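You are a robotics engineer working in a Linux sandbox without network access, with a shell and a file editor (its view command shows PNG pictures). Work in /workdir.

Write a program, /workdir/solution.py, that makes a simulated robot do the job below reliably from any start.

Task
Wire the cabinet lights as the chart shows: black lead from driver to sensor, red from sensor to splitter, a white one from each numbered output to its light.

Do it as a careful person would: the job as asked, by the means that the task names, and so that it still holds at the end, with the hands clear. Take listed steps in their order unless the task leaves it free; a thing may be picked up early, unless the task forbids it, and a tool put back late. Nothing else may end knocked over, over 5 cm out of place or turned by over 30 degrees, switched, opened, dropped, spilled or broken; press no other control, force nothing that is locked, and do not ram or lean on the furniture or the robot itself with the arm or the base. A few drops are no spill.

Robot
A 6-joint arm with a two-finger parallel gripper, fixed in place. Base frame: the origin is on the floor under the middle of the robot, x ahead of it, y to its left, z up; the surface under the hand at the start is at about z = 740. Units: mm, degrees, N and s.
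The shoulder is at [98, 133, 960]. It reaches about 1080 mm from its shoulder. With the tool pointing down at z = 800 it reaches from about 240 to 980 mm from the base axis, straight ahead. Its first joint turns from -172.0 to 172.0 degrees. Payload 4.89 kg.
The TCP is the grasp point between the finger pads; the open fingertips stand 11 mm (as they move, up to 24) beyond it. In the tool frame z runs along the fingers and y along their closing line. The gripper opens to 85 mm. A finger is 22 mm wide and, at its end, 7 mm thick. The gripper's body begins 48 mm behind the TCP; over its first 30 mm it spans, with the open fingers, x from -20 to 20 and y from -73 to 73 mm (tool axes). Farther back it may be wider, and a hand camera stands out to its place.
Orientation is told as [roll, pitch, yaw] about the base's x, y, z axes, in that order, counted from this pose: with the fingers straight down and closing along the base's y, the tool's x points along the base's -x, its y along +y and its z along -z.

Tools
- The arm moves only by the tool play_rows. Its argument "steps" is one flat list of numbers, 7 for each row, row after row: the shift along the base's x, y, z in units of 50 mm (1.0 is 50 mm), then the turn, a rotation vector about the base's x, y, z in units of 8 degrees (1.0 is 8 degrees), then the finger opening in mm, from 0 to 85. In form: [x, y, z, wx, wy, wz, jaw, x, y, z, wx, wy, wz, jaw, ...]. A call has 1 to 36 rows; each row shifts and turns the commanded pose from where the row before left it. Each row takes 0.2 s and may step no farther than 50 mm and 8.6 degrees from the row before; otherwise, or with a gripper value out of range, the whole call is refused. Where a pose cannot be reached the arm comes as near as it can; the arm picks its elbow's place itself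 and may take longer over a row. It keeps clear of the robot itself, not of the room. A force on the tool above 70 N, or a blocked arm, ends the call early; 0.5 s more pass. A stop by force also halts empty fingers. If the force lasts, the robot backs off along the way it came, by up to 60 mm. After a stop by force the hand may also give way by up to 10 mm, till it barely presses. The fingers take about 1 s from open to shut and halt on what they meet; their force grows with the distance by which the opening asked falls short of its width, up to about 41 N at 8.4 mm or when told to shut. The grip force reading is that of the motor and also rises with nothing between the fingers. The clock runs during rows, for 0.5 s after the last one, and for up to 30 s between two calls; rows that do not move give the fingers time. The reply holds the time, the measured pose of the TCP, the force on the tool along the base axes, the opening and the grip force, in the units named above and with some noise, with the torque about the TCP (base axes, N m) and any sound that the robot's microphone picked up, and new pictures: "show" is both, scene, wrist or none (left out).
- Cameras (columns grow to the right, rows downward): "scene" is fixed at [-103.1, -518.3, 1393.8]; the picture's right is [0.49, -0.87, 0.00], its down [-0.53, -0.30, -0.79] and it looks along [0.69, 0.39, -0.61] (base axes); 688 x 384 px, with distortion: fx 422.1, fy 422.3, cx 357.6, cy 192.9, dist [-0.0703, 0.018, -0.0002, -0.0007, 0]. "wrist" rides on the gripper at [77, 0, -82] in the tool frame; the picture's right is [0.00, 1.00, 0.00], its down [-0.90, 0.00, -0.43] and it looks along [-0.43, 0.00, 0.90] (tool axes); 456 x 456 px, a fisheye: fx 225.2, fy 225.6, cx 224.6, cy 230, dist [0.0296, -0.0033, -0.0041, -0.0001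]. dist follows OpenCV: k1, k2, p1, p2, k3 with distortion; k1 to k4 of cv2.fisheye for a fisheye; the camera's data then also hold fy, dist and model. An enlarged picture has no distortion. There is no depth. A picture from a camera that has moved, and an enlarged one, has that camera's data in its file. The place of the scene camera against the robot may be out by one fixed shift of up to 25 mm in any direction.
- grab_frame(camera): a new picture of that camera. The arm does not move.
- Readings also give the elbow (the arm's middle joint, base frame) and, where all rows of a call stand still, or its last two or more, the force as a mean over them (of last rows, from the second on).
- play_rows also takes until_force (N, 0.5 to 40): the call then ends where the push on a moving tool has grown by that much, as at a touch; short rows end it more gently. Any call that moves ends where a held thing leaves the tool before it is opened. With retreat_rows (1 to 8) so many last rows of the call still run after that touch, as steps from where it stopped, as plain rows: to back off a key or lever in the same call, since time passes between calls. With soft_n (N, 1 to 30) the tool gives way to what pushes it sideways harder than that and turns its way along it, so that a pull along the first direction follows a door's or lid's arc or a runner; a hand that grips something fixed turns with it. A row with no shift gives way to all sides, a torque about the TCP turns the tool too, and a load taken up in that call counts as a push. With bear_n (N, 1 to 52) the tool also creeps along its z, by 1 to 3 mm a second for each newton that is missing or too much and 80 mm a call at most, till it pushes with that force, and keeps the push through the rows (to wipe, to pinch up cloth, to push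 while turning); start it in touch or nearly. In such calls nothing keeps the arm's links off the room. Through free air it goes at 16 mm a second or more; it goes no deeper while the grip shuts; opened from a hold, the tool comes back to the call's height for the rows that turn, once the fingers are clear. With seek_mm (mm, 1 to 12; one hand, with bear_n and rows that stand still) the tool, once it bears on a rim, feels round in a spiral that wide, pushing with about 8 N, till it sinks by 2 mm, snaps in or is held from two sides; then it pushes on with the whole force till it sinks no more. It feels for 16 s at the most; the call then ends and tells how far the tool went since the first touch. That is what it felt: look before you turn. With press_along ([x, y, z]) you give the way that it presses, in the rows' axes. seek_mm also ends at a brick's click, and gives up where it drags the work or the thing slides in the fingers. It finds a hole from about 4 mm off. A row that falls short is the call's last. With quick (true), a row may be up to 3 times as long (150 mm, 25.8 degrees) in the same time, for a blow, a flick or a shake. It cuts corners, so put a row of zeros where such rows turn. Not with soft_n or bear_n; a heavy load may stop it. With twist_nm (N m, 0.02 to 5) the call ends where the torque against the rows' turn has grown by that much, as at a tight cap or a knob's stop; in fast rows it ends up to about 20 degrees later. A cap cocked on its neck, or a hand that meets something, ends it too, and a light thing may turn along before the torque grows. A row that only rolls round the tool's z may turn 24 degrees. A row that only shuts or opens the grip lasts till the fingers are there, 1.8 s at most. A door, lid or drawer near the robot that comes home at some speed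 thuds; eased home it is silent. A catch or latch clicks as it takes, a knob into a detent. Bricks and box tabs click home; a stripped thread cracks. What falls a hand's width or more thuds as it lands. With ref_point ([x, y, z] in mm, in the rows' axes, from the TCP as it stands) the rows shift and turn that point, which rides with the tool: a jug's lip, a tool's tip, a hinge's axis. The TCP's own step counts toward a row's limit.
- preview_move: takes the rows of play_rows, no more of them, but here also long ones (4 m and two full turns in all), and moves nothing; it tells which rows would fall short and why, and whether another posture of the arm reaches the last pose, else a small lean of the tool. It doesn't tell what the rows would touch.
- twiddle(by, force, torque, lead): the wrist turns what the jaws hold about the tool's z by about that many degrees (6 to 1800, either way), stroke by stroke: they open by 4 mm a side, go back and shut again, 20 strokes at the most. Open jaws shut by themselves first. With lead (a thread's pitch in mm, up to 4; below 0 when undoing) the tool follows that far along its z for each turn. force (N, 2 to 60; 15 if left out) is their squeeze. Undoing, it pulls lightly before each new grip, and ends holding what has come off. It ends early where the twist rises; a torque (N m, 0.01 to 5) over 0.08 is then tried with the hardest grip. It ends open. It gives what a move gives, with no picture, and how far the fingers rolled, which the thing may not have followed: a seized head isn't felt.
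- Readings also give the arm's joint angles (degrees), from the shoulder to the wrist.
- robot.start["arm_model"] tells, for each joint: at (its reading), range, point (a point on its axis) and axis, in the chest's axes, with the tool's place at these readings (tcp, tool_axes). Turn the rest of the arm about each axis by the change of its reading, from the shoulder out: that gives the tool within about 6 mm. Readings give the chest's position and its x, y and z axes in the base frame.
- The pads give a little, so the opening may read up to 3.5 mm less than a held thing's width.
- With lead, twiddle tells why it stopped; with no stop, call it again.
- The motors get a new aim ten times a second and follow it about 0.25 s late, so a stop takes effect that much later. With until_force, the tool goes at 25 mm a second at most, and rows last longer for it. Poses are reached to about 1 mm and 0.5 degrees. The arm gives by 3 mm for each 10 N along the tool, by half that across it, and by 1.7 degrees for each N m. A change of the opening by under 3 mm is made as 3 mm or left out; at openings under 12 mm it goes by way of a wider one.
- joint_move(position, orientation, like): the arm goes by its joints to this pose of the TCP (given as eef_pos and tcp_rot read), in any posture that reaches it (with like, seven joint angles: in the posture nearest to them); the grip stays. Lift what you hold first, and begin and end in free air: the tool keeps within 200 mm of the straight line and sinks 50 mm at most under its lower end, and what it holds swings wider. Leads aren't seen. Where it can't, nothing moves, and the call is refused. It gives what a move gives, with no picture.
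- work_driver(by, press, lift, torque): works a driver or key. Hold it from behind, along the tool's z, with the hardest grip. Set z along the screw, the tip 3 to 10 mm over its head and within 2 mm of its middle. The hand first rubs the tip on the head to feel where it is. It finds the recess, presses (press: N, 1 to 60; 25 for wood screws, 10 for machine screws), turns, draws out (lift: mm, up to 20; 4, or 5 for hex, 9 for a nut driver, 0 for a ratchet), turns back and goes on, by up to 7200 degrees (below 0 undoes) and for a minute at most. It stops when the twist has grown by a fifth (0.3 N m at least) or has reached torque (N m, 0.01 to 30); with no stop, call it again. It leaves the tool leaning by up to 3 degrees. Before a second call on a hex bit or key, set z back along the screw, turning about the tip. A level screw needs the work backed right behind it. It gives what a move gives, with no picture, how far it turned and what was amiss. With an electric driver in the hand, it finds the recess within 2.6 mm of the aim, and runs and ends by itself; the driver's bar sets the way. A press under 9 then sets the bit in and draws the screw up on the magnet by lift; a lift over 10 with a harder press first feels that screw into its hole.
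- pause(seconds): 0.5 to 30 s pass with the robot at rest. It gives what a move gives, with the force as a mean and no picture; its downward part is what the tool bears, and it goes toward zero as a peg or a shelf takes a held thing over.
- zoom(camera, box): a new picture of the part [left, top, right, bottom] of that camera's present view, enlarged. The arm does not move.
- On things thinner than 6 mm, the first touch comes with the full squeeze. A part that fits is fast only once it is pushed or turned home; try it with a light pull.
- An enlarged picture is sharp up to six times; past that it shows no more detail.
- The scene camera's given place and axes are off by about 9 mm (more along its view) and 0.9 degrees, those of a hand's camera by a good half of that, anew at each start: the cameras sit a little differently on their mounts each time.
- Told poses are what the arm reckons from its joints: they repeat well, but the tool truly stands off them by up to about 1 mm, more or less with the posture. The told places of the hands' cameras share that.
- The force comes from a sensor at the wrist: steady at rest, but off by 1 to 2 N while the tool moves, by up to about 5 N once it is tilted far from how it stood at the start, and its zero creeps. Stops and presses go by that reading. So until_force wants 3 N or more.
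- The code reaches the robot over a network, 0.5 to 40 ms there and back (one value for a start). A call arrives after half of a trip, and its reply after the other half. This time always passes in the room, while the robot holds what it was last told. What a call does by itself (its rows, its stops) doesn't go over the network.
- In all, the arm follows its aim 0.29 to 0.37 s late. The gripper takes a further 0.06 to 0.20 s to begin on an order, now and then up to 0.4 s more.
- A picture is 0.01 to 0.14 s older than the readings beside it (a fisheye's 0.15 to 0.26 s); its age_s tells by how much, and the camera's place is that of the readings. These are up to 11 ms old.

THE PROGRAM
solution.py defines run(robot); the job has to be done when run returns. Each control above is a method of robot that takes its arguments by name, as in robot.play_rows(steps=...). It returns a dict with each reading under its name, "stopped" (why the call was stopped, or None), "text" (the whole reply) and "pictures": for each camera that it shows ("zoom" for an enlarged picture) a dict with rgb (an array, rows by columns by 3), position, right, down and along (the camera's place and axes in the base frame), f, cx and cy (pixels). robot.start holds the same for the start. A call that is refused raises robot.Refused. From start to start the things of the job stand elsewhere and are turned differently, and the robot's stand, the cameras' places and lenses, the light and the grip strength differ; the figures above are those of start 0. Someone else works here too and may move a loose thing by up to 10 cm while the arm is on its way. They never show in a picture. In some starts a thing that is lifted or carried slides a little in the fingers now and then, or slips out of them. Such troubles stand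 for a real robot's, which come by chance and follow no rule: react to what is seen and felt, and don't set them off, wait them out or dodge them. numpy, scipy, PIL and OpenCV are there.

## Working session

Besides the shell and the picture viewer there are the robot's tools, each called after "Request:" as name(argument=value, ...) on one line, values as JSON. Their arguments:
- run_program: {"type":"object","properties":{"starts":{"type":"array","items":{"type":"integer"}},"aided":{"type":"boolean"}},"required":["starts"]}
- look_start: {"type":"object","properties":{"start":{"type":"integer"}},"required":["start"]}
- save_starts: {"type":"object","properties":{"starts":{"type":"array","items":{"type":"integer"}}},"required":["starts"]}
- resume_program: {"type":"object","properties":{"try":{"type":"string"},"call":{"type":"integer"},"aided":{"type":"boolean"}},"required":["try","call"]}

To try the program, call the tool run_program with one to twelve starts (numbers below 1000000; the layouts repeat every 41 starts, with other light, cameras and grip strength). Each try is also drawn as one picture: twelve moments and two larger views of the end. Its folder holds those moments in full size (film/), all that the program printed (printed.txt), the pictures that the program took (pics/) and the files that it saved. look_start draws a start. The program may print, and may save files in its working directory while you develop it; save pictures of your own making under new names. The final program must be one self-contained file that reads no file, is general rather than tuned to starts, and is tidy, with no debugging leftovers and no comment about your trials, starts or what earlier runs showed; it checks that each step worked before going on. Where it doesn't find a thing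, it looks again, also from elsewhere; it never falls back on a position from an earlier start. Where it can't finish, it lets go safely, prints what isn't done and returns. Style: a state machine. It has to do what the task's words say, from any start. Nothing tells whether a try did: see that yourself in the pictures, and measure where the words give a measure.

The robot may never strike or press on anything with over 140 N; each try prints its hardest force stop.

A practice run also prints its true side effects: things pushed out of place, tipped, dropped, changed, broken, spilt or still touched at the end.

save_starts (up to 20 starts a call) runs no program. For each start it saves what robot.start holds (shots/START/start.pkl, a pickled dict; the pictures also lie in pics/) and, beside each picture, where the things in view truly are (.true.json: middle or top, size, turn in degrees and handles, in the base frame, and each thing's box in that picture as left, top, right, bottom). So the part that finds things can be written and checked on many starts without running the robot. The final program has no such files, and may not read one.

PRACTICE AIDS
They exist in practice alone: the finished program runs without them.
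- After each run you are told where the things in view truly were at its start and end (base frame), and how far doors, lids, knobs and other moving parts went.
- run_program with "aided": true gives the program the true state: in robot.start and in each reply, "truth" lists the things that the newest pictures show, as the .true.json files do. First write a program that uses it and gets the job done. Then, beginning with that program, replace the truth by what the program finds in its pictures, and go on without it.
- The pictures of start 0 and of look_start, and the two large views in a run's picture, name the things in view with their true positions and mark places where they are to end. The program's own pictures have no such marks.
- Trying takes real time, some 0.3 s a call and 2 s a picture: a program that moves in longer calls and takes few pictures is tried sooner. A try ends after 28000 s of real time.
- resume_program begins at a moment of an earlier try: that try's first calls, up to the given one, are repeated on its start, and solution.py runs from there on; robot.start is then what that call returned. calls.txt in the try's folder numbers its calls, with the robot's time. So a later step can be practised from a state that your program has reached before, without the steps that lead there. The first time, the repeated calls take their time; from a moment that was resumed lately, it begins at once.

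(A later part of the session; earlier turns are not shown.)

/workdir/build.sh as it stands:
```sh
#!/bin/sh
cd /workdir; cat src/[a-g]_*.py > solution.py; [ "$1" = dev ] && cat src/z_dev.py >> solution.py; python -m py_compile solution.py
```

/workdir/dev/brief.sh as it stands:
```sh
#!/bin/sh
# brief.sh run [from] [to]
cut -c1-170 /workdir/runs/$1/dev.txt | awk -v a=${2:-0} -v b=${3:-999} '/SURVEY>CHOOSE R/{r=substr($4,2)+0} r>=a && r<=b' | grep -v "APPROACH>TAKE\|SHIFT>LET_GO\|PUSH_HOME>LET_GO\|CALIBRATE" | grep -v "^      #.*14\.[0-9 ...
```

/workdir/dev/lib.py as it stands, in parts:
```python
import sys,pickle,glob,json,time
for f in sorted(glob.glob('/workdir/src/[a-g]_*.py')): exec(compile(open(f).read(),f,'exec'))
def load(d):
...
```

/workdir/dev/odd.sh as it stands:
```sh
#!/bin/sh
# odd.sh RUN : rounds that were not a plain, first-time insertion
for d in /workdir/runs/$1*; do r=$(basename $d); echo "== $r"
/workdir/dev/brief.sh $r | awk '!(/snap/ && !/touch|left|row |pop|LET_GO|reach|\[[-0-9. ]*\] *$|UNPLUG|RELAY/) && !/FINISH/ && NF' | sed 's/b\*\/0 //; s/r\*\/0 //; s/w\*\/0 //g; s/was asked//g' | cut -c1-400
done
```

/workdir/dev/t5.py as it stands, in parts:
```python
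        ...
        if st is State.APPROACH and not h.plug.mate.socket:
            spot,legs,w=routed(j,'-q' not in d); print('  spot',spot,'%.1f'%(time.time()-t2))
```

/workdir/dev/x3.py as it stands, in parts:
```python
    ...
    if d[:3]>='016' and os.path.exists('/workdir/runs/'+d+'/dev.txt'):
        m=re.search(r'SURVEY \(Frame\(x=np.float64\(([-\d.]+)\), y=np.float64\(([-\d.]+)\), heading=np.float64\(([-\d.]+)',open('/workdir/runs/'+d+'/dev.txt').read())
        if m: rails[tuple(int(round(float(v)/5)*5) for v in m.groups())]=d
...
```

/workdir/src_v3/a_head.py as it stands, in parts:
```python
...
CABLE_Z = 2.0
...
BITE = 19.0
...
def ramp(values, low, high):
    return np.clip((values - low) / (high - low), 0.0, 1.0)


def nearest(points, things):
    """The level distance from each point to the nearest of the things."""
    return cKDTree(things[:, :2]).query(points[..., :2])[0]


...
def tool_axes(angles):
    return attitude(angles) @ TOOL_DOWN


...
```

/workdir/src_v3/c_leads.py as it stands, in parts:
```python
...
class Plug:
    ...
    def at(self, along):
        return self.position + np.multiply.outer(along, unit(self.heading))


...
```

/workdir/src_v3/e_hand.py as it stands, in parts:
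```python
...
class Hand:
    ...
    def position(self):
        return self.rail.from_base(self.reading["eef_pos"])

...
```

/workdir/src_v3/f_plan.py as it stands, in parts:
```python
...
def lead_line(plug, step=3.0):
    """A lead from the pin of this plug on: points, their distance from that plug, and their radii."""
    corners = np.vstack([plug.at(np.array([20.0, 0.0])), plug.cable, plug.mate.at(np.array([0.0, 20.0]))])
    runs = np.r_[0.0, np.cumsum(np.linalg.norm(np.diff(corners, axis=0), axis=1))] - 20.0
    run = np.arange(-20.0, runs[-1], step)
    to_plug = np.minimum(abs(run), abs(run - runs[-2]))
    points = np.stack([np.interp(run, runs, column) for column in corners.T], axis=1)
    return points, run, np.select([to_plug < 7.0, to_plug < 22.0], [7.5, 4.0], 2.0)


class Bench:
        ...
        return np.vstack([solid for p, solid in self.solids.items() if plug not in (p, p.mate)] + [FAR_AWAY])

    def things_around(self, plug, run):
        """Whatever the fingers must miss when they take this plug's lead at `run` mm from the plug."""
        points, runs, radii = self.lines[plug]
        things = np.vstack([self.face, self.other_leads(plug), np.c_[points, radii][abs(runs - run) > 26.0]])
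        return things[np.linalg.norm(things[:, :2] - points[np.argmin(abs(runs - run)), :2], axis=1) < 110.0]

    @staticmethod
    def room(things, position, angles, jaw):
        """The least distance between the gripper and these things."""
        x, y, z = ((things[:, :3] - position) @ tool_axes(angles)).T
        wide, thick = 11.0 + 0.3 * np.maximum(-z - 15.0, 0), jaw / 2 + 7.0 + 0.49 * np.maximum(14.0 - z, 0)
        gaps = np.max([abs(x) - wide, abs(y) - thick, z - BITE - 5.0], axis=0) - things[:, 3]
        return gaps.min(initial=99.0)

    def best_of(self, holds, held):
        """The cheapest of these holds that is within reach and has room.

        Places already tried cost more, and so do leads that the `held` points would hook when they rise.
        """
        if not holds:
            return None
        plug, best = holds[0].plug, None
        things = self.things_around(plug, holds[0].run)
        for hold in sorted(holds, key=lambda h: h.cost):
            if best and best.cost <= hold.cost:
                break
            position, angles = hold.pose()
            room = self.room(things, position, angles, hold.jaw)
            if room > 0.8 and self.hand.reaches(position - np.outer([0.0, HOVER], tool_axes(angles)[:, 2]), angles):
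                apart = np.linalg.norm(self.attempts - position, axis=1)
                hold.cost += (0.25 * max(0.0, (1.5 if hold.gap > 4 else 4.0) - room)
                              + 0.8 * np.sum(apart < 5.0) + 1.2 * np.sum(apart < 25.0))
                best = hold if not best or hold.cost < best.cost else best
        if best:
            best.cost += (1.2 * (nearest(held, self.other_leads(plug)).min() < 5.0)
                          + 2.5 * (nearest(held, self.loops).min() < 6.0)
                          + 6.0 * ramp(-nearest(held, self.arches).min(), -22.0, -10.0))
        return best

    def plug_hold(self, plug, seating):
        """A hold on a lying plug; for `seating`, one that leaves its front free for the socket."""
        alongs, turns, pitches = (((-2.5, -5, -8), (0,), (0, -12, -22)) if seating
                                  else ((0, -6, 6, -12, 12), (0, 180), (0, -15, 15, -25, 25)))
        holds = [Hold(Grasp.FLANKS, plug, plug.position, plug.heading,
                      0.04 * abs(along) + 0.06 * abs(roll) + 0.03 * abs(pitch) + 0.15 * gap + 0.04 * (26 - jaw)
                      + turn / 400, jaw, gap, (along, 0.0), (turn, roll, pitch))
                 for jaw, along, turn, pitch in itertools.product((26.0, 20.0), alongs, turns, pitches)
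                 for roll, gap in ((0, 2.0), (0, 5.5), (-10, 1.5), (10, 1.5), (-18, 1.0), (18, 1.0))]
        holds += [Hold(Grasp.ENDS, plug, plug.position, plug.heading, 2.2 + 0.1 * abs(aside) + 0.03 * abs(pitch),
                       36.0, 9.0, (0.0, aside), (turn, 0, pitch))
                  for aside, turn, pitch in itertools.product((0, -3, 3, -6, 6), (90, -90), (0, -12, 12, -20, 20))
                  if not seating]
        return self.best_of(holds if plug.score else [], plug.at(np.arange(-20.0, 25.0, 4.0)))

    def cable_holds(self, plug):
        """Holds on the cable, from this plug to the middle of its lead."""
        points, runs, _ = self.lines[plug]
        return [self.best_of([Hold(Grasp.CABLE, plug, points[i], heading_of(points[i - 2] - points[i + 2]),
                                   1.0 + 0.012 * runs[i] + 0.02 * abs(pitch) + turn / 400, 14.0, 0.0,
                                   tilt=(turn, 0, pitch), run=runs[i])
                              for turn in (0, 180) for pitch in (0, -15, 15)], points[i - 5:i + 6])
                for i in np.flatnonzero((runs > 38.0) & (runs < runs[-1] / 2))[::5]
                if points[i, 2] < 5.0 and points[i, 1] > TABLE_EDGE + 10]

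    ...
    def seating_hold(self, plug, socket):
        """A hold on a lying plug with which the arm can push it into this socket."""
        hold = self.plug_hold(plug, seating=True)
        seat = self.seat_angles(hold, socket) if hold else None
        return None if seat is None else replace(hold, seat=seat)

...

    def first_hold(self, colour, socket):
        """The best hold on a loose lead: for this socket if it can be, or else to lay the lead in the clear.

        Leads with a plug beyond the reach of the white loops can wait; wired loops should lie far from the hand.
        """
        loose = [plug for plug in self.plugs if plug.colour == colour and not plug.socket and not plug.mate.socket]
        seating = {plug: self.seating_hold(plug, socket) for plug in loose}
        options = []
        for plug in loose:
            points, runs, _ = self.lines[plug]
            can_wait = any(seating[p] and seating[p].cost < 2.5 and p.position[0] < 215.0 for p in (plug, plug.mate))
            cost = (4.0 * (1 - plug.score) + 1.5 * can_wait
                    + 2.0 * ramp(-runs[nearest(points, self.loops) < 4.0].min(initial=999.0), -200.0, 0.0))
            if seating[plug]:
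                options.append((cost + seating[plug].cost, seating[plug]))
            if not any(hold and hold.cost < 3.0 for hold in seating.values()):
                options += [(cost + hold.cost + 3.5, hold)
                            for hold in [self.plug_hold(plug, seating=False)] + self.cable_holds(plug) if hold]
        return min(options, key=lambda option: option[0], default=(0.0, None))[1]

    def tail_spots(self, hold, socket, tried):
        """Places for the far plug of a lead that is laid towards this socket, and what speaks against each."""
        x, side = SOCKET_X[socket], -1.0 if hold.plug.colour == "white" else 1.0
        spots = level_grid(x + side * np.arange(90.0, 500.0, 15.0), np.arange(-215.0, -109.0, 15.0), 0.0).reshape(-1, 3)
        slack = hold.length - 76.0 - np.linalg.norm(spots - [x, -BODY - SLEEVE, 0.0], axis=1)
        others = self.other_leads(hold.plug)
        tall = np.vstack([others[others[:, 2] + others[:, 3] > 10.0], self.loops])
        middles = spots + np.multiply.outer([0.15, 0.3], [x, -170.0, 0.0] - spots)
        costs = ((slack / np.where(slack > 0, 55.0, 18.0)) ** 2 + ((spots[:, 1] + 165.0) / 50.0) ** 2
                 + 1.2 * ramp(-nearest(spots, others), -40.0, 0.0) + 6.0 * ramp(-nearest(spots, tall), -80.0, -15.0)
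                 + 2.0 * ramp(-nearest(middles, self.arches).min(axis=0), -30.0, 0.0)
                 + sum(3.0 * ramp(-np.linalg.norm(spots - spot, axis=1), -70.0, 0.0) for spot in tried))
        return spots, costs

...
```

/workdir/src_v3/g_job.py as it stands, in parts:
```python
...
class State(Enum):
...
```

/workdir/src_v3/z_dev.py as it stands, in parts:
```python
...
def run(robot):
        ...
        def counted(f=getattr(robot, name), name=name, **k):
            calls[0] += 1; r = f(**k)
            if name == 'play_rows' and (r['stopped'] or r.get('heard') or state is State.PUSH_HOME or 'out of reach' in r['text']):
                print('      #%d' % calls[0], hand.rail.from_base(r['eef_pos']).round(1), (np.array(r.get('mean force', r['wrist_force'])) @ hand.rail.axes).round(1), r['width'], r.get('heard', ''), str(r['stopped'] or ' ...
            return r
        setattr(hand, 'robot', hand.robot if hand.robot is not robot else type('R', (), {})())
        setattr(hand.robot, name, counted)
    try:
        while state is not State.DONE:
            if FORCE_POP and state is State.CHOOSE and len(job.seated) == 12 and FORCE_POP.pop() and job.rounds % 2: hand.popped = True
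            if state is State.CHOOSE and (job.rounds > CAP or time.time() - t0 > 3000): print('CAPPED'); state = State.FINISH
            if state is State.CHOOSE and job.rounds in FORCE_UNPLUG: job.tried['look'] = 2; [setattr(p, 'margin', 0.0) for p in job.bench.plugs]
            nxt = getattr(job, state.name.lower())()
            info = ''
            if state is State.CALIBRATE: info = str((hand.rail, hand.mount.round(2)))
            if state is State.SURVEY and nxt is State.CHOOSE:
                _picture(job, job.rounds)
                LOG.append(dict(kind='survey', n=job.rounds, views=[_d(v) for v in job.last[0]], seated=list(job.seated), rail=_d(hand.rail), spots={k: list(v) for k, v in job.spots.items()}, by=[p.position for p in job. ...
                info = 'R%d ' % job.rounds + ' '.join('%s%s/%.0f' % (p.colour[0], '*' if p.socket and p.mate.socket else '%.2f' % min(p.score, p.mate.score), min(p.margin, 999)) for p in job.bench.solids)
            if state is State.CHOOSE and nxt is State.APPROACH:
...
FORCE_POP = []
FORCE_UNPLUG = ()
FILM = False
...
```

View /workdir/runs/023_start199/film.png

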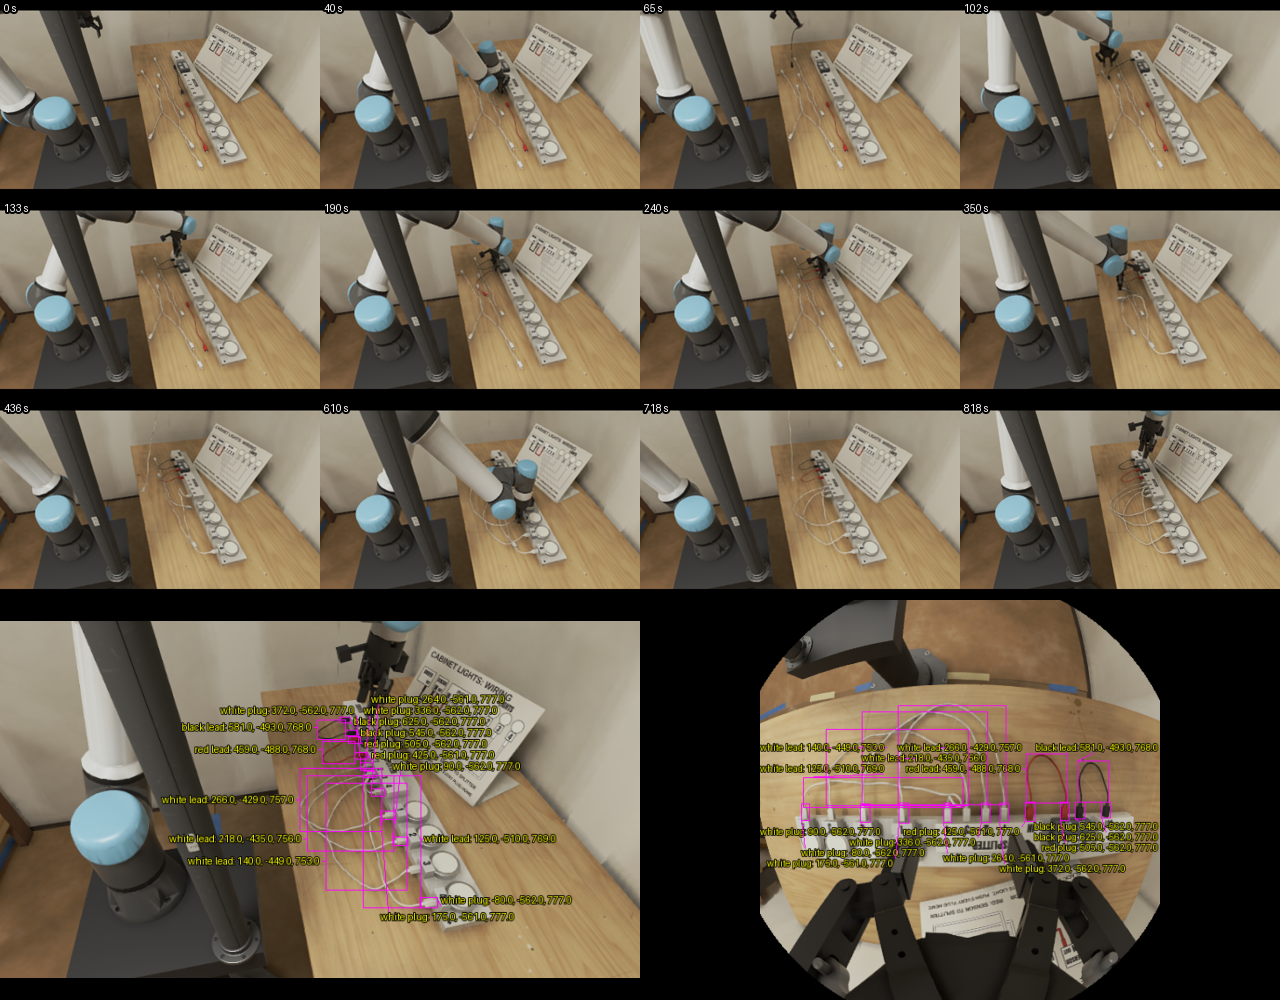

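```bash
cd /workdir; cat > dev/ed.py <<'E'
def sub(path, old, new):
    s=open(path).read(); assert s.count(old)==1,(path,old,s.count(old)); open(path,'w').write(s.replace(old,new))
def between(path,a,b,new):
    s=open(path).read(); i=s.index(a); j=s.index(b,i); open(path,'w').write(s[:i]+new+s[j:])
a,c,e,f,g,z=['/workdir/src/'+n+'.py' for n in 'a_head c_leads e_hand f_plan g_job z_dev'.split()]
E
python - <<'E'
exec(open('/workdir/dev/ed.py').read())
between(f,'    @staticmethod\n    def room','    def best_of','''    @staticmethod
    def room(things, position, angles, jaw):
        """The least distance between the gripper and these things; cables in the air yield to its flare."""
        x, y, z = ((things[:, :3] - position) @ tool_axes(angles)).T
        flare = np.where((things[:, 2] > 12.0) & (things[:, 3] == CABLE_Z), 0.3, 1.0)
        wide = 11.0 + 0.3 * flare * np.maximum(-z - 15.0, 0)
        thick = jaw / 2 + 7.0 + 0.49 * flare * np.maximum(14.0 - z, 0)
        gaps = np.max([abs(x) - wide, abs(y) - thick, z - BITE - 5.0], axis=0) - things[:, 3]
        return gaps.min(initial=99.0)

''')
sub(f,'[7.5, 4.0], 2.0)','[7.5, 4.0], CABLE_Z)')
sub(f,'''                          + 2.5 * (nearest(held, self.loops).min() < 6.0)
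                          + 6.0 * ramp(-nearest(held, self.arches).min(), -22.0, -10.0))''','''                          + 2.0 * (nearest(held, self.loops).min() < 6.0)
                          + 5.0 * ramp(-nearest(held, self.arches).min(), -15.0, -3.0))''')
sub(f,'plug.at(np.arange(-20.0, 25.0, 4.0)))','plug.at(np.arange(-12.0, 25.0, 4.0)))')
sub(f,'1.0 + 0.012 * runs[i] + 0.02 * abs(pitch) + turn / 400','2.0 + 0.015 * runs[i] + 0.08 * abs(pitch) + turn / 400')
between(f,'    def first_hold','    def tail_spots','''    def first_hold(self, colour, socket):
        """The best hold on a loose lead: for this socket if it can be, or else to lay the lead in the clear.

        A lead can wait if the white loops will leave one of its plugs free; they fill the table from the right.
        """
        loose = [plug for plug in self.plugs if plug.colour == colour and not plug.socket and not plug.mate.socket]
        seating = {plug: self.seating_hold(plug, socket) for plug in loose}
        easy = [plug for plug in loose if seating[plug] and seating[plug].cost < 3.0]
        options = []
        for plug in loose:
            points, runs, _ = self.lines[plug]
            ends = [end for end in (plug, plug.mate) if end in easy]
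            cost = (4.0 * (1 - plug.score) + 6.0 * any(end.position[0] < 215.0 for end in ends)
                    - 1.5 * ramp(max(plug.position[0], plug.mate.position[0]), 450.0, 700.0)
                    + 2.0 * ramp(-runs[nearest(points, self.loops) < 4.0].min(initial=999.0), -200.0, 0.0))
            holds = [seating[plug]]
            if not ends:
                holds += [self.plug_hold(plug, seating=False)] + ([] if easy else self.cable_holds(plug))
            options += [(cost + hold.cost + 2.5 * (hold.seat is None), hold) for hold in holds if hold]
        return min(options, key=lambda option: option[0], default=(0.0, None))[1]

''')
E
cd dev; sed -i "s/routed(j,'-q' not in d)/routed(j,False)/" t5.py; python t5.py 023_start178:5,7,11 023_start184:5,9,12 023_start193:6,12 023_start202:5,11 022_start121:5,7,9,11 | sed 's/np.float64//g'
```

```text
023_start178 5 State.APPROACH light 4 ('FLANKS', array([427., -27.,   7.]), 2, (1.3), (0, 18, 0), array([ 90., -18.,   0.])) [] 6.1 0.0
  spot [ 285. -170.    0.] 0.4
023_start178 7 State.APPROACH light 3 ('FLANKS', array([ 111., -191.,    7.]), -180, (0.4), (0, 0, 0), array([90.,  0.,  0.])) [] 5.7 0.0
  spot [ 185. -215.    0.] 0.4
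023_start178 11 State.APPROACH light 1 ('FLANKS', array([ 131., -139.,    7.]), -136, (0.4), (0, 0, 0), array([90.,  0.,  0.])) [] 4.1 0.0
  spot [  15. -200.    0.] 0.4
023_start184 5 State.APPROACH light 4 ('FLANKS', array([259., -89.,   7.]), 160, (0.4), (0, 0, 0), array([ 90., -18.,   0.])) [] 5.8 0.1
  spot [ 285. -155.    0.] 0.4
023_start184 9 State.APPROACH light 2 ('FLANKS', array([ 183., -149.,    7.]), -170, (1.3), (0, -10, 0), array([90.,  0.,  0.])) [] 5.5 0.1
  spot [ 100. -200.    0.] 0.5
023_start184 12 State.SURVEY light 1 ('CABLE', array([245., -52.,   2.]), -156, (5.5), (0, 0, 0), None) [] 4.4 0.1
023_start193 6 State.APPROACH light 4 ('FLANKS', array([  37., -207.,    7.]), -176, (0.4), (0, 0, 0), array([ 90., -32.,   0.])) [] 6.7 0.3
  spot [ 270. -200.    0.] 0.5
023_start193 12 State.APPROACH light 1 ('CABLE', array([247., -58.,   2.]), -175, (3.0), (0, 0, 0), None) [] 4.9 0.2
  spot [ 105. -200.    0.] 0.4
023_start202 5 State.APPROACH light 4 ('FLANKS', array([ 235., -241.,    7.]), -172, (0.4), (0, 0, 0), array([ 90., -10.,   0.])) [] 7.0 0.1
  spot [ 285. -200.    0.] 0.4
023_start202 11 State.APPROACH light 1 ('FLANKS', array([  14., -131.,    7.]), -165, (1.1), (0, 0, 0), None) [] 4.9 0.1
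  spot [  15. -200.    0.] 0.5
022_start121 5 State.APPROACH light 4 ('FLANKS', array([525., -26.,   7.]), 9, (1.6), (0, 18, 0), array([ 90., -10.,   0.])) [] 7.5 0.0
  spot [ 270. -200.    0.] 0.4
022_start121 7 State.APPROACH light 3 ('FLANKS', array([514., -88.,   7.]), 2, (0.4), (0, 0, 0), array([90.,  0.,  0.])) [] 4.9 0.0
  spot [ 185. -200.    0.] 0.4
022_start121 9 State.APPROACH light 2 ('FLANKS', array([515., -88.,   7.]), 4, (0.4), (0, 0, 0), array([90.,  0.,  0.])) [] 4.5 0.0
  spot [ 100. -185.    0.] 0.5
022_start121 11 State.APPROACH light 1 ('CABLE', array([  82., -150.,    2.]), 91, (2.6), (0, 0, 0), None) [] 4.1 0.1
  spot [  60. -200.    0.] 0.4
```

```bash
cd /workdir; python - <<'E'
exec(open('/workdir/dev/ed.py').read())
sub(z,"job.rounds in FORCE_UNPLUG:","job.rounds in FORCE_UNPLUG[int(abs(hand.mount[0]) * 1000) % len(FORCE_UNPLUG)]:")
sub(z,"FORCE_UNPLUG = ()","FORCE_UNPLUG = [(), (), (2,), (6,), (10,)]")
sub(z,"or state is State.PUSH_HOME or","or state in (State.PUSH_HOME, State.UNPLUG) or")
E
./build.sh dev; cat dev/brief.sh | tail -1 | cut -c1-50; sed -i 's/grep -v "^      #.\*14\\.\[0-9\]   \$"/grep -v "^      #.*1[34]\\.[0-9]   $"/' dev/brief.sh; dev/odd.sh 023_start178 | cut -c1-200
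```

```text
cut -c1-170 /workdir/runs/$1/dev.txt | awk -v a=${
== 023_start178
#307 524s R9 w0.00/91 w0.77/91 ; light 2 | flanks w [ 732. -133.] h-2 c1.6 j26 g1.5 a-2,0 (0, -10, -22) ; #311 [ 721.3 -129.3 29.2] [-0.6 0.4 1.5] 25.7 12: touch  ; TAKE>HOIST w13.9 z29.3 ; HOIST>LAY 
#386 666s R11 w0.00/999 ; light 1 RELAY | cable w [243. -53.] h-164 c4.2 j14 g0.0 a0,0 run 145 ; #390 [243.1 -52.7 24.8] [ 0.5 -0.1 0.9] 13.6 13: touch  ; TAKE>HOIST w2.8 z24.9 ; HOIST>LAY exp [180, -
#419 731s R12 w0.90/59 ; light 1 | flanks w [ 211. -151.] h172 c2.5 j26 g2.0 a-2,0 (0, 0, -22) ; TAKE>HOIST w13.9 z27.0 ; HOIST>LAY exp [15, -200] hang [90, 0, -45] ; #484 [449.9 -82.4 33.6] [1.2 0.5 
```

Request:
run_program(starts=[164,165,166,167,168,169,170,171,172,173,174,175])

```text
start 164: the program ran to its end; ended at 936 s after 517 calls; force stops 0; side effects: none; picture: runs/024_start164/film.png
truly, at the start (base frame, mm): black lead middle [792.0, -25.0, 743.0]; black plug middle [887.0, 59.0, 747.0], turned -124.0 degrees; black plug middle [697.0, -109.0, 747.0], turned -125.0 degrees; red lead middle [508.0, -304.0, 744.0]; red plug middle [623.0, -231.0, 747.0], turned -123.0 degrees; red plug middle [396.0, -382.0, 747.0], turned 122.0 degrees; white lead middle [622.0, -176.0, 742.0]; white plug middle [776.0, 41.0, 747.0], turned -107.0 degrees; white plug middle [467.0, -394.0, 747.0], turned -110.0 degrees; white lead middle [563.0, -87.0, 742.0]; white plug middle [762.0, 91.0, 747.0], turned -119.0 degrees; white plug middle [364.0, -264.0, 747.0], turned -126.0 degrees; white lead middle [570.0, -34.0, 743.0]; white plug middle [766.0, 143.0, 747.0], turned -137.0 degrees; white plug middle [358.0, -182.0, 747.0], turned -135.0 degrees; white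 lead middle [459.0, -127.0, 742.0]
truly, at the end (base frame, mm): black lead middle [830.0, 63.0, 769.0]; black plug middle [853.0, -11.0, 777.0], turned 130.0 degrees; black plug middle [910.0, 45.0, 777.0], turned 151.0 degrees; red lead middle [740.0, -20.0, 767.0]; red plug middle [768.0, -96.0, 777.0], turned 112.0 degrees; red plug middle [825.0, -40.0, 777.0], turned 158.0 degrees; white lead middle [454.0, -256.0, 753.0]; white plug middle [655.0, -210.0, 777.0], turned -71.0 degrees; white plug middle [411.0, -453.0, 777.0], turned 48.0 degrees; white lead middle [528.0, -158.0, 754.0]; white plug middle [532.0, -333.0, 777.0], turned -35.0 degrees; white plug middle [705.0, -159.0, 777.0], turned 45.0 degrees; white lead middle [563.0, -115.0, 756.0]; white plug middle [592.0, -273.0, 777.0], turned -22.0 degrees; white plug middle [731.0, -134.0, 777.0], turned 45.0 degrees; white lead middle [491.0, -205.0, 755.0]
END seated 12 rounds 14 real 1834

start 165: the program ran to its end; ended at 811 s after 458 calls; force stops 0; side effects: none; picture: runs/024_start165/film.png
truly, at the start (base frame, mm): black lead middle [493.0, 631.0, 743.0]; black plug middle [506.0, 757.0, 747.0], turned -99.0 degrees; black plug middle [493.0, 505.0, 747.0], turned -77.0 degrees; red lead middle [477.0, 265.0, 743.0]; red plug middle [493.0, 401.0, 747.0], turned -83.0 degrees; red plug middle [462.0, 129.0, 747.0], turned -75.0 degrees; white lead middle [454.0, 566.0, 742.0]; white plug middle [491.0, 830.0, 747.0], turned -73.0 degrees; white plug middle [421.0, 301.0, 747.0], turned -85.0 degrees; white lead middle [363.0, 402.0, 742.0]; white plug middle [372.0, 668.0, 747.0], turned -58.0 degrees; white plug middle [353.0, 135.0, 747.0],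 turned -35.0 degrees; white lead middle [405.0, 585.0, 743.0]; white plug middle [447.0, 847.0, 747.0], turned -86.0 degrees; white plug middle [353.0, 325.0, 747.0], turned -105.0 degrees; white lead middle [323.0, 477.0, 742.0]
truly, at the end (base frame, mm): black lead middle [442.0, 731.0, 769.0]; black plug middle [512.0, 695.0, 777.0], turned -132.0 degrees; black plug middle [512.0, 775.0, 777.0], turned 87.0 degrees; red lead middle [438.0, 608.0, 766.0]; red plug middle [512.0, 575.0, 777.0], turned -39.0 degrees; red plug middle [512.0, 655.0, 777.0], turned 148.0 degrees; white lead middle [443.0, 388.0, 761.0]; white plug middle [512.0, 486.0, 777.0], turned -90.0 degrees; white plug middle [512.0, 240.0, 777.0], turned 164.0 degrees; white lead middle [404.0, 243.0, 753.0]; white plug middle [512.0, 70.0, 777.0], turned -21.0 degrees; white plug middle [511.0, 414.0, 777.0], turned 1.0 degrees; white lead middle [379.0, 417.0, 757.0]; white plug middle [512.0, 325.0, 777.0], turned 29.0 degrees; white plug middle [512.0, 522.0, 777.0], turned 90.0 degrees; white lead middle [392.0, 307.0, 754.0]
END seated 12 rounds 13 real 1658

start 166: the program ran to its end; ended at 877 s after 494 calls; force stops 0; side effects: none; picture: runs/024_start166/film.png
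truly, at the start (base frame, mm): black lead middle [631.0, -638.0, 743.0]; black plug middle [758.0, -641.0, 747.0], turned -167.0 degrees; black plug middle [504.0, -634.0, 747.0], turned -169.0 degrees; red lead middle [161.0, -607.0, 743.0]; red plug middle [294.0, -641.0, 747.0], turned 179.0 degrees; red plug middle [29.0, -573.0, 747.0], turned -173.0 degrees; white lead middle [375.0, -568.0, 742.0]; white plug middle [637.0, -613.0, 747.0], turned -171.0 degrees; white plug middle [110.0, -546.0, 747.0], turned -168.0 degrees; white lead middle [231.0, -534.0, 742.0]; white plug middle [496.0, -562.0, 747.0], turned -155.0 degrees; white plug middle [-35.0, -522.0, 747.0], turned -156.0 degrees; white lead middle [448.0, -538.0, 742.0]; white plug middle [710.0, -586.0, 747.0], turned -177.0 degrees; white plug middle [186.0, -490.0, 747.0], turned -178.0 degrees; white lead middle [231.0, -453.0, 742.0]
truly, at the end (base frame, mm): black lead middle [630.0, -593.0, 768.0]; black plug middle [595.0, -662.0, 777.0], turned 141.0 degrees; black plug middle [675.0, -662.0, 777.0], turned 95.0 degrees; red lead middle [509.0, -588.0, 767.0]; red plug middle [475.0, -662.0, 777.0], turned 5.0 degrees; red plug middle [555.0, -662.0, 777.0], turned 35.0 degrees; white lead middle [200.0, -541.0, 756.0]; white plug middle [350.0, -662.0, 777.0], turned 180.0 degrees; white plug middle [55.0, -662.0, 777.0], turned 150.0 degrees; white lead middle [143.0, -554.0, 755.0]; white plug middle [314.0, -662.0, 777.0], turned -180.0 degrees; white plug middle [-30.0, -662.0, 777.0], turned 3.0 degrees; white lead middle [317.0, -529.0, 757.0]; white plug middle [225.0, -662.0, 777.0], turned -117.0 degrees; white plug middle [422.0, -662.0, 777.0], turned 0.0 degrees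; white lead middle [261.0, -535.0, 756.0]
END seated 12 rounds 14 real 1629

start 167: the program ran to its end; ended at 1051 s after 605 calls; force stops 0; side effects: none; picture: runs/024_start167/film.png
truly, at the start (base frame, mm): black lead middle [795.0, -130.0, 743.0]; black plug middle [894.0, -51.0, 747.0], turned -127.0 degrees; black plug middle [696.0, -209.0, 747.0], turned -128.0 degrees; red lead middle [510.0, -389.0, 744.0]; red plug middle [613.0, -302.0, 747.0], turned 174.0 degrees; red plug middle [405.0, -475.0, 747.0], turned -117.0 degrees; white lead middle [688.0, -310.0, 742.0]; white plug middle [868.0, -114.0, 747.0], turned -113.0 degrees; white plug middle [508.0, -507.0, 747.0], turned -119.0 degrees; white lead middle [488.0, -391.0, 742.0]; white plug middle [640.0, -175.0, 747.0], turned -115.0 degrees; white plug middle [336.0, -606.0, 747.0], turned -116.0 degrees; white lead middle [618.0, -176.0, 742.0]; white plug middle [814.0, 5.0, 747.0], turned -118.0 degrees; white plug middle [422.0, -357.0, 747.0], turned -125.0 degrees; white lead middle [483.0, -247.0, 742.0]
truly, at the end (base frame, mm): black lead middle [795.0, -118.0, 791.0]; black plug middle [818.0, -189.0, 777.0], turned 45.0 degrees; black plug middle [874.0, -132.0, 778.0], turned -44.0 degrees; red lead middle [708.0, -196.0, 761.0]; red plug middle [733.0, -273.0, 777.0], turned 45.0 degrees; red plug middle [789.0, -217.0, 777.0], turned 115.0 degrees; white lead middle [531.0, -289.0, 755.0]; white plug middle [695.0, -311.0, 778.0], turned 140.0 degrees; white plug middle [556.0, -450.0, 777.0], turned 45.0 degrees; white lead middle [424.0, -430.0, 756.0]; white plug middle [619.0, -387.0, 777.0], turned -135.0 degrees; white plug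 middle [376.0, -630.0, 777.0], turned 160.0 degrees; white lead middle [497.0, -330.0, 756.0]; white plug middle [496.0, -510.0, 777.0], turned -21.0 degrees; white plug middle [670.0, -336.0, 777.0], turned 45.0 degrees; white lead middle [459.0, -379.0, 756.0]
END seated 12 rounds 26 real 1957

start 168: the program ran to its end; ended at 889 s after 503 calls; force stops 0; side effects: none; picture: runs/024_start168/film.png
truly, at the start (base frame, mm): black lead middle [565.0, -690.0, 743.0]; black plug middle [692.0, -692.0, 747.0], turned -166.0 degrees; black plug middle [438.0, -687.0, 747.0], turned -168.0 degrees; red lead middle [195.0, -625.0, 745.0]; red plug middle [329.0, -653.0, 747.0], turned 154.0 degrees; red plug middle [61.0, -621.0, 747.0], turned 180.0 degrees; white lead middle [415.0, -675.0, 742.0]; white plug middle [680.0, -648.0, 747.0], turned -155.0 degrees; white plug middle [149.0, -701.0, 747.0], turned -162.0 degrees; white lead middle [158.0, -634.0, 742.0]; white plug middle [421.0, -588.0, 747.0], turned -157.0 degrees; white plug middle [-104.0, -680.0, 747.0], turned -163.0 degrees; white lead middle [359.0, -540.0, 743.0]; white plug middle [625.0, -529.0, 747.0], turned -149.0 degrees; white plug middle [92.0, -552.0, 747.0], turned -178.0 degrees; white lead middle [284.0, -557.0, 742.0]
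truly, at the end (base frame, mm): black lead middle [580.0, -643.0, 769.0]; black plug middle [625.0, -712.0, 777.0], turned -1.0 degrees; black plug middle [545.0, -712.0, 777.0], turned -172.0 degrees; red lead middle [458.0, -638.0, 767.0]; red plug middle [425.0, -712.0, 777.0], turned 89.0 degrees; red plug middle [505.0, -712.0, 777.0], turned 62.0 degrees; white lead middle [214.0, -585.0, 755.0]; white plug middle [90.0, -712.0, 777.0], turned -79.0 degrees; white plug middle [336.0, -712.0, 777.0], turned 0.0 degrees; white lead middle [92.0, -602.0, 753.0]; white plug middle [264.0, -712.0, 777.0], turned -114.0 degrees; white plug middle [-80.0, -712.0, 777.0], turned 2.0 degrees; white lead middle [156.0, -593.0, 755.0]; white plug middle [5.0, -712.0, 777.0], turned -86.0 degrees; white plug middle [300.0, -712.0, 777.0], turned 0.0 degrees; white lead middle [267.0, -579.0, 757.0]
END seated 12 rounds 16 real 1805

start 169: the program ran to its end; ended at 956 s after 546 calls; force stops 0; side effects: none; picture: runs/024_start169/film.png
truly, at the start (base frame, mm): black lead middle [544.0, -626.0, 743.0]; black plug middle [668.0, -600.0, 747.0], turned -153.0 degrees; black plug middle [420.0, -652.0, 747.0], turned -155.0 degrees; red lead middle [172.0, -597.0, 743.0]; red plug middle [309.0, -589.0, 747.0], turned -162.0 degrees; red plug middle [36.0, -606.0, 747.0], turned -154.0 degrees; white lead middle [432.0, -556.0, 743.0]; white plug middle [696.0, -539.0, 747.0], turned -162.0 degrees; white plug middle [169.0, -577.0, 747.0], turned -168.0 degrees; white lead middle [352.0, -549.0, 744.0]; white plug middle [613.0, -565.0, 747.0], turned 167.0 degrees; white plug middle [89.0, -572.0, 747.0], turned 174.0 degrees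; white lead middle [550.0, -482.0, 742.0]; white plug middle [816.0, -459.0, 747.0], turned -156.0 degrees; white plug middle [285.0, -506.0, 747.0], turned -162.0 degrees; white lead middle [247.0, -468.0, 742.0]
truly, at the end (base frame, mm): black lead middle [682.0, -593.0, 768.0]; black plug middle [725.0, -662.0, 777.0], turned -1.0 degrees; black plug middle [645.0, -662.0, 777.0], turned 42.0 degrees; red lead middle [562.0, -590.0, 761.0]; red plug middle [525.0, -662.0, 777.0], turned 1.0 degrees; red plug middle [605.0, -662.0, 777.0], turned 24.0 degrees; white lead middle [321.0, -535.0, 756.0]; white plug middle [436.0, -662.0, 777.0], turned 180.0 degrees; white plug middle [190.0, -662.0, 777.0], turned 99.0 degrees; white lead middle [195.0, -555.0, 756.0]; white plug middle [364.0, -662.0, 777.0], turned -180.0 degrees; white plug middle [20.0, -661.0, 777.0], turned 89.0 degrees; white lead middle [366.0, -529.0, 757.0]; white plug middle [275.0, -661.0, 776.0], turned -83.0 degrees; white plug middle [472.0, -662.0, 777.0], turned 0.0 degrees; white lead middle [262.0, -544.0, 755.0]
END seated 12 rounds 20 real 1847

start 170: the program ran to its end; ended at 891 s after 497 calls; force stops 0; side effects: none; picture: runs/024_start170/film.png
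truly, at the start (base frame, mm): black lead middle [762.0, 250.0, 744.0]; black plug middle [761.0, 377.0, 747.0], turned -98.0 degrees; black plug middle [764.0, 123.0, 747.0], turned -88.0 degrees; red lead middle [776.0, -28.0, 744.0]; red plug middle [815.0, 102.0, 751.0], turned 173.0 degrees; red plug middle [732.0, -158.0, 747.0], turned -46.0 degrees; white lead middle [798.0, 205.0, 742.0]; white plug middle [779.0, 471.0, 747.0], turned -52.0 degrees; white plug middle [813.0, -61.0, 747.0], turned -26.0 degrees; white lead middle [724.0, 28.0, 743.0]; white plug middle [747.0, 289.0, 747.0], turned -78.0 degrees; white plug middle [669.0, -232.0, 747.0], turned -80.0 degrees; white lead middle [637.0, 248.0, 743.0]; white plug middle [634.0, 514.0, 747.0], turned -73.0 degrees; white plug middle [635.0, -16.0, 747.0], turned -113.0 degrees; white lead middle [676.0, -75.0, 742.0]
truly, at the end (base frame, mm): black lead middle [751.0, 364.0, 792.0]; black plug middle [811.0, 425.0, 777.0], turned 176.0 degrees; black plug middle [811.0, 345.0, 777.0], turned -15.0 degrees; red lead middle [738.0, 259.0, 766.0]; red plug middle [812.0, 225.0, 777.0], turned 78.0 degrees; red plug middle [811.0, 305.0, 777.0], turned 159.0 degrees; white lead middle [680.0, 66.0, 755.0]; white plug middle [812.0, -25.0, 777.0], turned 61.0 degrees; white plug middle [812.0, 172.0, 777.0], turned 90.0 degrees; white lead middle [685.0, 17.0, 754.0]; white plug middle [812.0, -110.0, 777.0], turned 90.0 degrees; white plug middle [811.0, 136.0, 776.0], turned 90.0 degrees; white lead middle [692.0, -48.0, 755.0]; white plug middle [812.0, -195.0, 777.0], turned 20.0 degrees; white plug middle [812.0, 100.0, 777.0], turned 90.0 degrees; white lead middle [702.0, -113.0,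 754.0]
END seated 12 rounds 14 real 1841

start 171: the program ran to its end; ended at 926 s after 504 calls; force stops 0; side effects: none; picture: runs/024_start171/film.png
truly, at the start (base frame, mm): black lead middle [576.0, -541.0, 744.0]; black plug middle [703.0, -540.0, 747.0], turned 162.0 degrees; black plug middle [449.0, -543.0, 747.0], turned 178.0 degrees; red lead middle [236.0, -504.0, 743.0]; red plug middle [372.0, -501.0, 747.0], turned -165.0 degrees; red plug middle [99.0, -508.0, 747.0], turned -157.0 degrees; white lead middle [488.0, -458.0, 742.0]; white plug middle [753.0, -433.0, 747.0], turned -156.0 degrees; white plug middle [222.0, -483.0, 747.0], turned -162.0 degrees; white lead middle [342.0, -492.0, 742.0]; white plug middle [598.0, -563.0, 747.0], turned -170.0 degrees; white plug middle [83.0, -432.0, 747.0], turned -180.0 degrees; white lead middle [431.0, -360.0, 743.0]; white plug middle [694.0, -333.0, 747.0], turned -167.0 degrees; white plug middle [171.0, -388.0, 747.0], turned -146.0 degrees; white lead middle [262.0, -386.0, 743.0]
truly, at the end (base frame, mm): black lead middle [630.0, -493.0, 768.0]; black plug middle [675.0, -562.0, 777.0], turned -40.0 degrees; black plug middle [595.0, -562.0, 777.0], turned 10.0 degrees; red lead middle [509.0, -488.0, 766.0]; red plug middle [475.0, -562.0, 777.0], turned -128.0 degrees; red plug middle [555.0, -562.0, 777.0], turned 83.0 degrees; white lead middle [317.0, -429.0, 756.0]; white plug middle [225.0, -562.0, 777.0], turned -99.0 degrees; white plug middle [422.0, -562.0, 777.0], turned 0.0 degrees; white lead middle [138.0, -453.0, 753.0]; white plug middle [314.0, -562.0, 777.0], turned -64.0 degrees; white plug middle [-30.0, -562.0, 777.0], turned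 1.0 degrees; white lead middle [265.0, -435.0, 755.0]; white plug middle [140.0, -562.0, 777.0], turned -85.0 degrees; white plug middle [386.0, -562.0, 777.0], turned 0.0 degrees; white lead middle [199.0, -442.0, 755.0]
END seated 12 rounds 14 real 1828

start 172: the program ran to its end; ended at 891 s after 514 calls; force stops 0; side effects: none; picture: runs/024_start172/film.png
truly, at the start (base frame, mm): black lead middle [518.0, -494.0, 743.0]; black plug middle [634.0, -443.0, 747.0], turned -158.0 degrees; black plug middle [401.0, -542.0, 747.0], turned -165.0 degrees; red lead middle [191.0, -506.0, 743.0]; red plug middle [328.0, -509.0, 747.0], turned -168.0 degrees; red plug middle [54.0, -503.0, 747.0], turned -160.0 degrees; white lead middle [453.0, -526.0, 742.0]; white plug middle [719.0, -514.0, 747.0], turned -159.0 degrees; white plug middle [186.0, -538.0, 747.0], turned -165.0 degrees; white lead middle [239.0, -451.0, 742.0]; white plug middle [505.0, -431.0, 747.0], turned -157.0 degrees; white plug middle [-27.0, -470.0, 747.0], turned -163.0 degrees; white lead middle [487.0, -409.0, 742.0]; white plug middle [752.0, -441.0, 747.0], turned -163.0 degrees; white plug middle [222.0, -377.0, 747.0], turned -174.0 degrees; white lead middle [233.0, -334.0, 742.0]
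truly, at the end (base frame, mm): black lead middle [630.0, -493.0, 771.0]; black plug middle [675.0, -562.0, 777.0], turned -44.0 degrees; black plug middle [595.0, -562.0, 777.0], turned 180.0 degrees; red lead middle [508.0, -488.0, 767.0]; red plug middle [475.0, -562.0, 777.0], turned 85.0 degrees; red plug middle [555.0, -562.0, 777.0], turned 52.0 degrees; white lead middle [320.0, -429.0, 756.0]; white plug middle [422.0, -562.0, 777.0], turned 180.0 degrees; white plug middle [225.0, -562.0, 777.0], turned 10.0 degrees; white lead middle [259.0, -434.0, 756.0]; white plug middle [140.0, -561.0, 777.0], turned 0.0 degrees; white plug middle [386.0, -562.0, 777.0], turned 0.0 degrees; white lead middle [204.0, -442.0, 756.0]; white plug middle [55.0, -562.0, 777.0], turned -177.0 degrees; white plug middle [350.0, -562.0, 777.0], turned 0.0 degrees; white lead middle [142.0, -455.0, 755.0]
END seated 12 rounds 16 real 1674

start 173: the program ran to its end; ended at 855 s after 479 calls; force stops 0; side effects: none; picture: runs/024_start173/film.png
truly, at the start (base frame, mm): black lead middle [707.0, -579.0, 743.0]; black plug middle [830.0, -607.0, 747.0], turned -178.0 degrees; black plug middle [583.0, -550.0, 747.0], turned -180.0 degrees; red lead middle [328.0, -572.0, 743.0]; red plug middle [463.0, -551.0, 747.0], turned -158.0 degrees; red plug middle [193.0, -593.0, 747.0], turned -150.0 degrees; white lead middle [435.0, -522.0, 742.0]; white plug middle [701.0, -524.0, 747.0], turned -161.0 degrees; white plug middle [168.0, -521.0, 747.0], turned -168.0 degrees; white lead middle [430.0, -477.0, 743.0]; white plug middle [696.0, -490.0, 747.0], turned -168.0 degrees; white plug middle [164.0, -463.0, 747.0], turned 170.0 degrees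; white lead middle [605.0, -483.0, 743.0]; white plug middle [869.0, -502.0, 747.0], turned -178.0 degrees; white plug middle [341.0, -465.0, 747.0], turned -161.0 degrees; white lead middle [343.0, -423.0, 742.0]
truly, at the end (base frame, mm): black lead middle [731.0, -543.0, 769.0]; black plug middle [695.0, -612.0, 777.0], turned 4.0 degrees; black plug middle [775.0, -612.0, 777.0], turned 179.0 degrees; red lead middle [608.0, -538.0, 767.0]; red plug middle [655.0, -612.0, 777.0], turned -75.0 degrees; red plug middle [575.0, -612.0, 777.0], turned -104.0 degrees; white lead middle [254.0, -510.0, 758.0]; white plug middle [414.0, -612.0, 777.0], turned 180.0 degrees; white plug middle [70.0, -611.0, 777.0], turned 109.0 degrees; white lead middle [374.0, -486.0, 755.0]; white plug middle [486.0, -612.0, 777.0], turned 180.0 degrees; white plug middle [240.0, -611.0, 777.0], turned 179.0 degrees; white lead middle [419.0, -479.0, 756.0]; white plug middle [522.0, -612.0, 777.0], turned 33.0 degrees; white plug middle [325.0, -612.0, 777.0], turned 110.0 degrees; white lead middle [303.0, -493.0, 757.0]
END seated 12 rounds 16 real 1779

start 174: the program ran to its end; ended at 1390 s after 743 calls; force stops 0; side effects: none; picture: runs/024_start174/film.png
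truly, at the start (base frame, mm): black lead middle [689.0, -528.0, 743.0]; black plug middle [816.0, -536.0, 747.0], turned -168.0 degrees; black plug middle [563.0, -520.0, 747.0], turned -170.0 degrees; red lead middle [235.0, -543.0, 747.0]; red plug middle [371.0, -526.0, 747.0], turned -174.0 degrees; red plug middle [100.0, -560.0, 749.0], turned -104.0 degrees; white lead middle [480.0, -475.0, 742.0]; white plug middle [747.0, -476.0, 747.0], turned -85.0 degrees; white plug middle [213.0, -475.0, 747.0], turned -34.0 degrees; white lead middle [227.0, -550.0, 742.0]; white plug middle [494.0, -548.0, 747.0], turned -162.0 degrees; white plug middle [-39.0, -551.0, 747.0], turned -167.0 degrees; white lead middle [377.0, -512.0, 742.0]; white plug middle [643.0, -536.0, 747.0], turned -165.0 degrees; white plug middle [111.0, -489.0, 747.0], turned -172.0 degrees; white lead middle [412.0, -382.0, 742.0]
truly, at the end (base frame, mm): black lead middle [680.0, -493.0, 766.0]; black plug middle [725.0, -561.0, 776.0], turned -95.0 degrees; black plug middle [645.0, -561.0, 776.0], turned 93.0 degrees; red lead middle [559.0, -488.0, 766.0]; red plug middle [605.0, -561.0, 776.0], turned -88.0 degrees; red plug middle [525.0, -562.0, 777.0], turned -8.0 degrees; white lead middle [367.0, -429.0, 756.0]; white plug middle [275.0, -562.0, 777.0], turned -9.0 degrees; white plug middle [472.0, -561.0, 776.0], turned 0.0 degrees; white lead middle [243.0, -451.0, 752.0]; white plug middle [400.0, -562.0, 777.0], turned -180.0 degrees; white plug middle [105.0, -562.0, 777.0], turned -67.0 degrees; white lead middle [200.0, -456.0, 755.0]; white plug middle [364.0, -561.0, 777.0], turned -180.0 degrees; white plug middle [20.0, -562.0, 777.0], turned 2.0 degrees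; white lead middle [305.0, -436.0, 757.0]
END seated 12 rounds 22 real 2680

start 175: the program ran to its end; ended at 885 s after 497 calls; force stops 0; side effects: none; picture: runs/024_start175/film.png
truly, at the start (base frame, mm): black lead middle [640.0, -629.0, 743.0]; black plug middle [767.0, -632.0, 747.0], turned -167.0 degrees; black plug middle [513.0, -625.0, 747.0], turned -168.0 degrees; red lead middle [264.0, -640.0, 743.0]; red plug middle [400.0, -660.0, 747.0], turned -122.0 degrees; red plug middle [129.0, -620.0, 747.0], turned -173.0 degrees; white lead middle [465.0, -610.0, 743.0]; white plug middle [730.0, -581.0, 747.0], turned -159.0 degrees; white plug middle [200.0, -640.0, 747.0], turned -173.0 degrees; white lead middle [527.0, -537.0, 742.0]; white plug middle [794.0, -525.0, 747.0], turned -159.0 degrees; white plug middle [261.0, -547.0, 747.0], turned -165.0 degrees; white lead middle [588.0, -495.0, 742.0]; white plug middle [855.0, -496.0, 747.0], turned -162.0 degrees; white plug middle [321.0, -504.0, 747.0], turned -163.0 degrees; white lead middle [354.0, -480.0, 742.0]
truly, at the end (base frame, mm): black lead middle [733.0, -592.0, 769.0]; black plug middle [695.0, -662.0, 777.0], turned -2.0 degrees; black plug middle [775.0, -661.0, 776.0], turned 174.0 degrees; red lead middle [608.0, -588.0, 766.0]; red plug middle [575.0, -662.0, 777.0], turned -30.0 degrees; red plug middle [655.0, -662.0, 777.0], turned 87.0 degrees; white lead middle [247.0, -554.0, 755.0]; white plug middle [414.0, -662.0, 777.0], turned -180.0 degrees; white plug middle [70.0, -662.0, 777.0], turned 100.0 degrees; white lead middle [388.0, -541.0, 755.0]; white plug middle [240.0, -662.0, 777.0], turned -94.0 degrees; white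 plug middle [486.0, -662.0, 777.0], turned 94.0 degrees; white lead middle [418.0, -529.0, 757.0]; white plug middle [325.0, -661.0, 776.0], turned -78.0 degrees; white plug middle [522.0, -662.0, 777.0], turned 0.0 degrees; white lead middle [309.0, -543.0, 756.0]
END seated 12 rounds 14 real 1695
```

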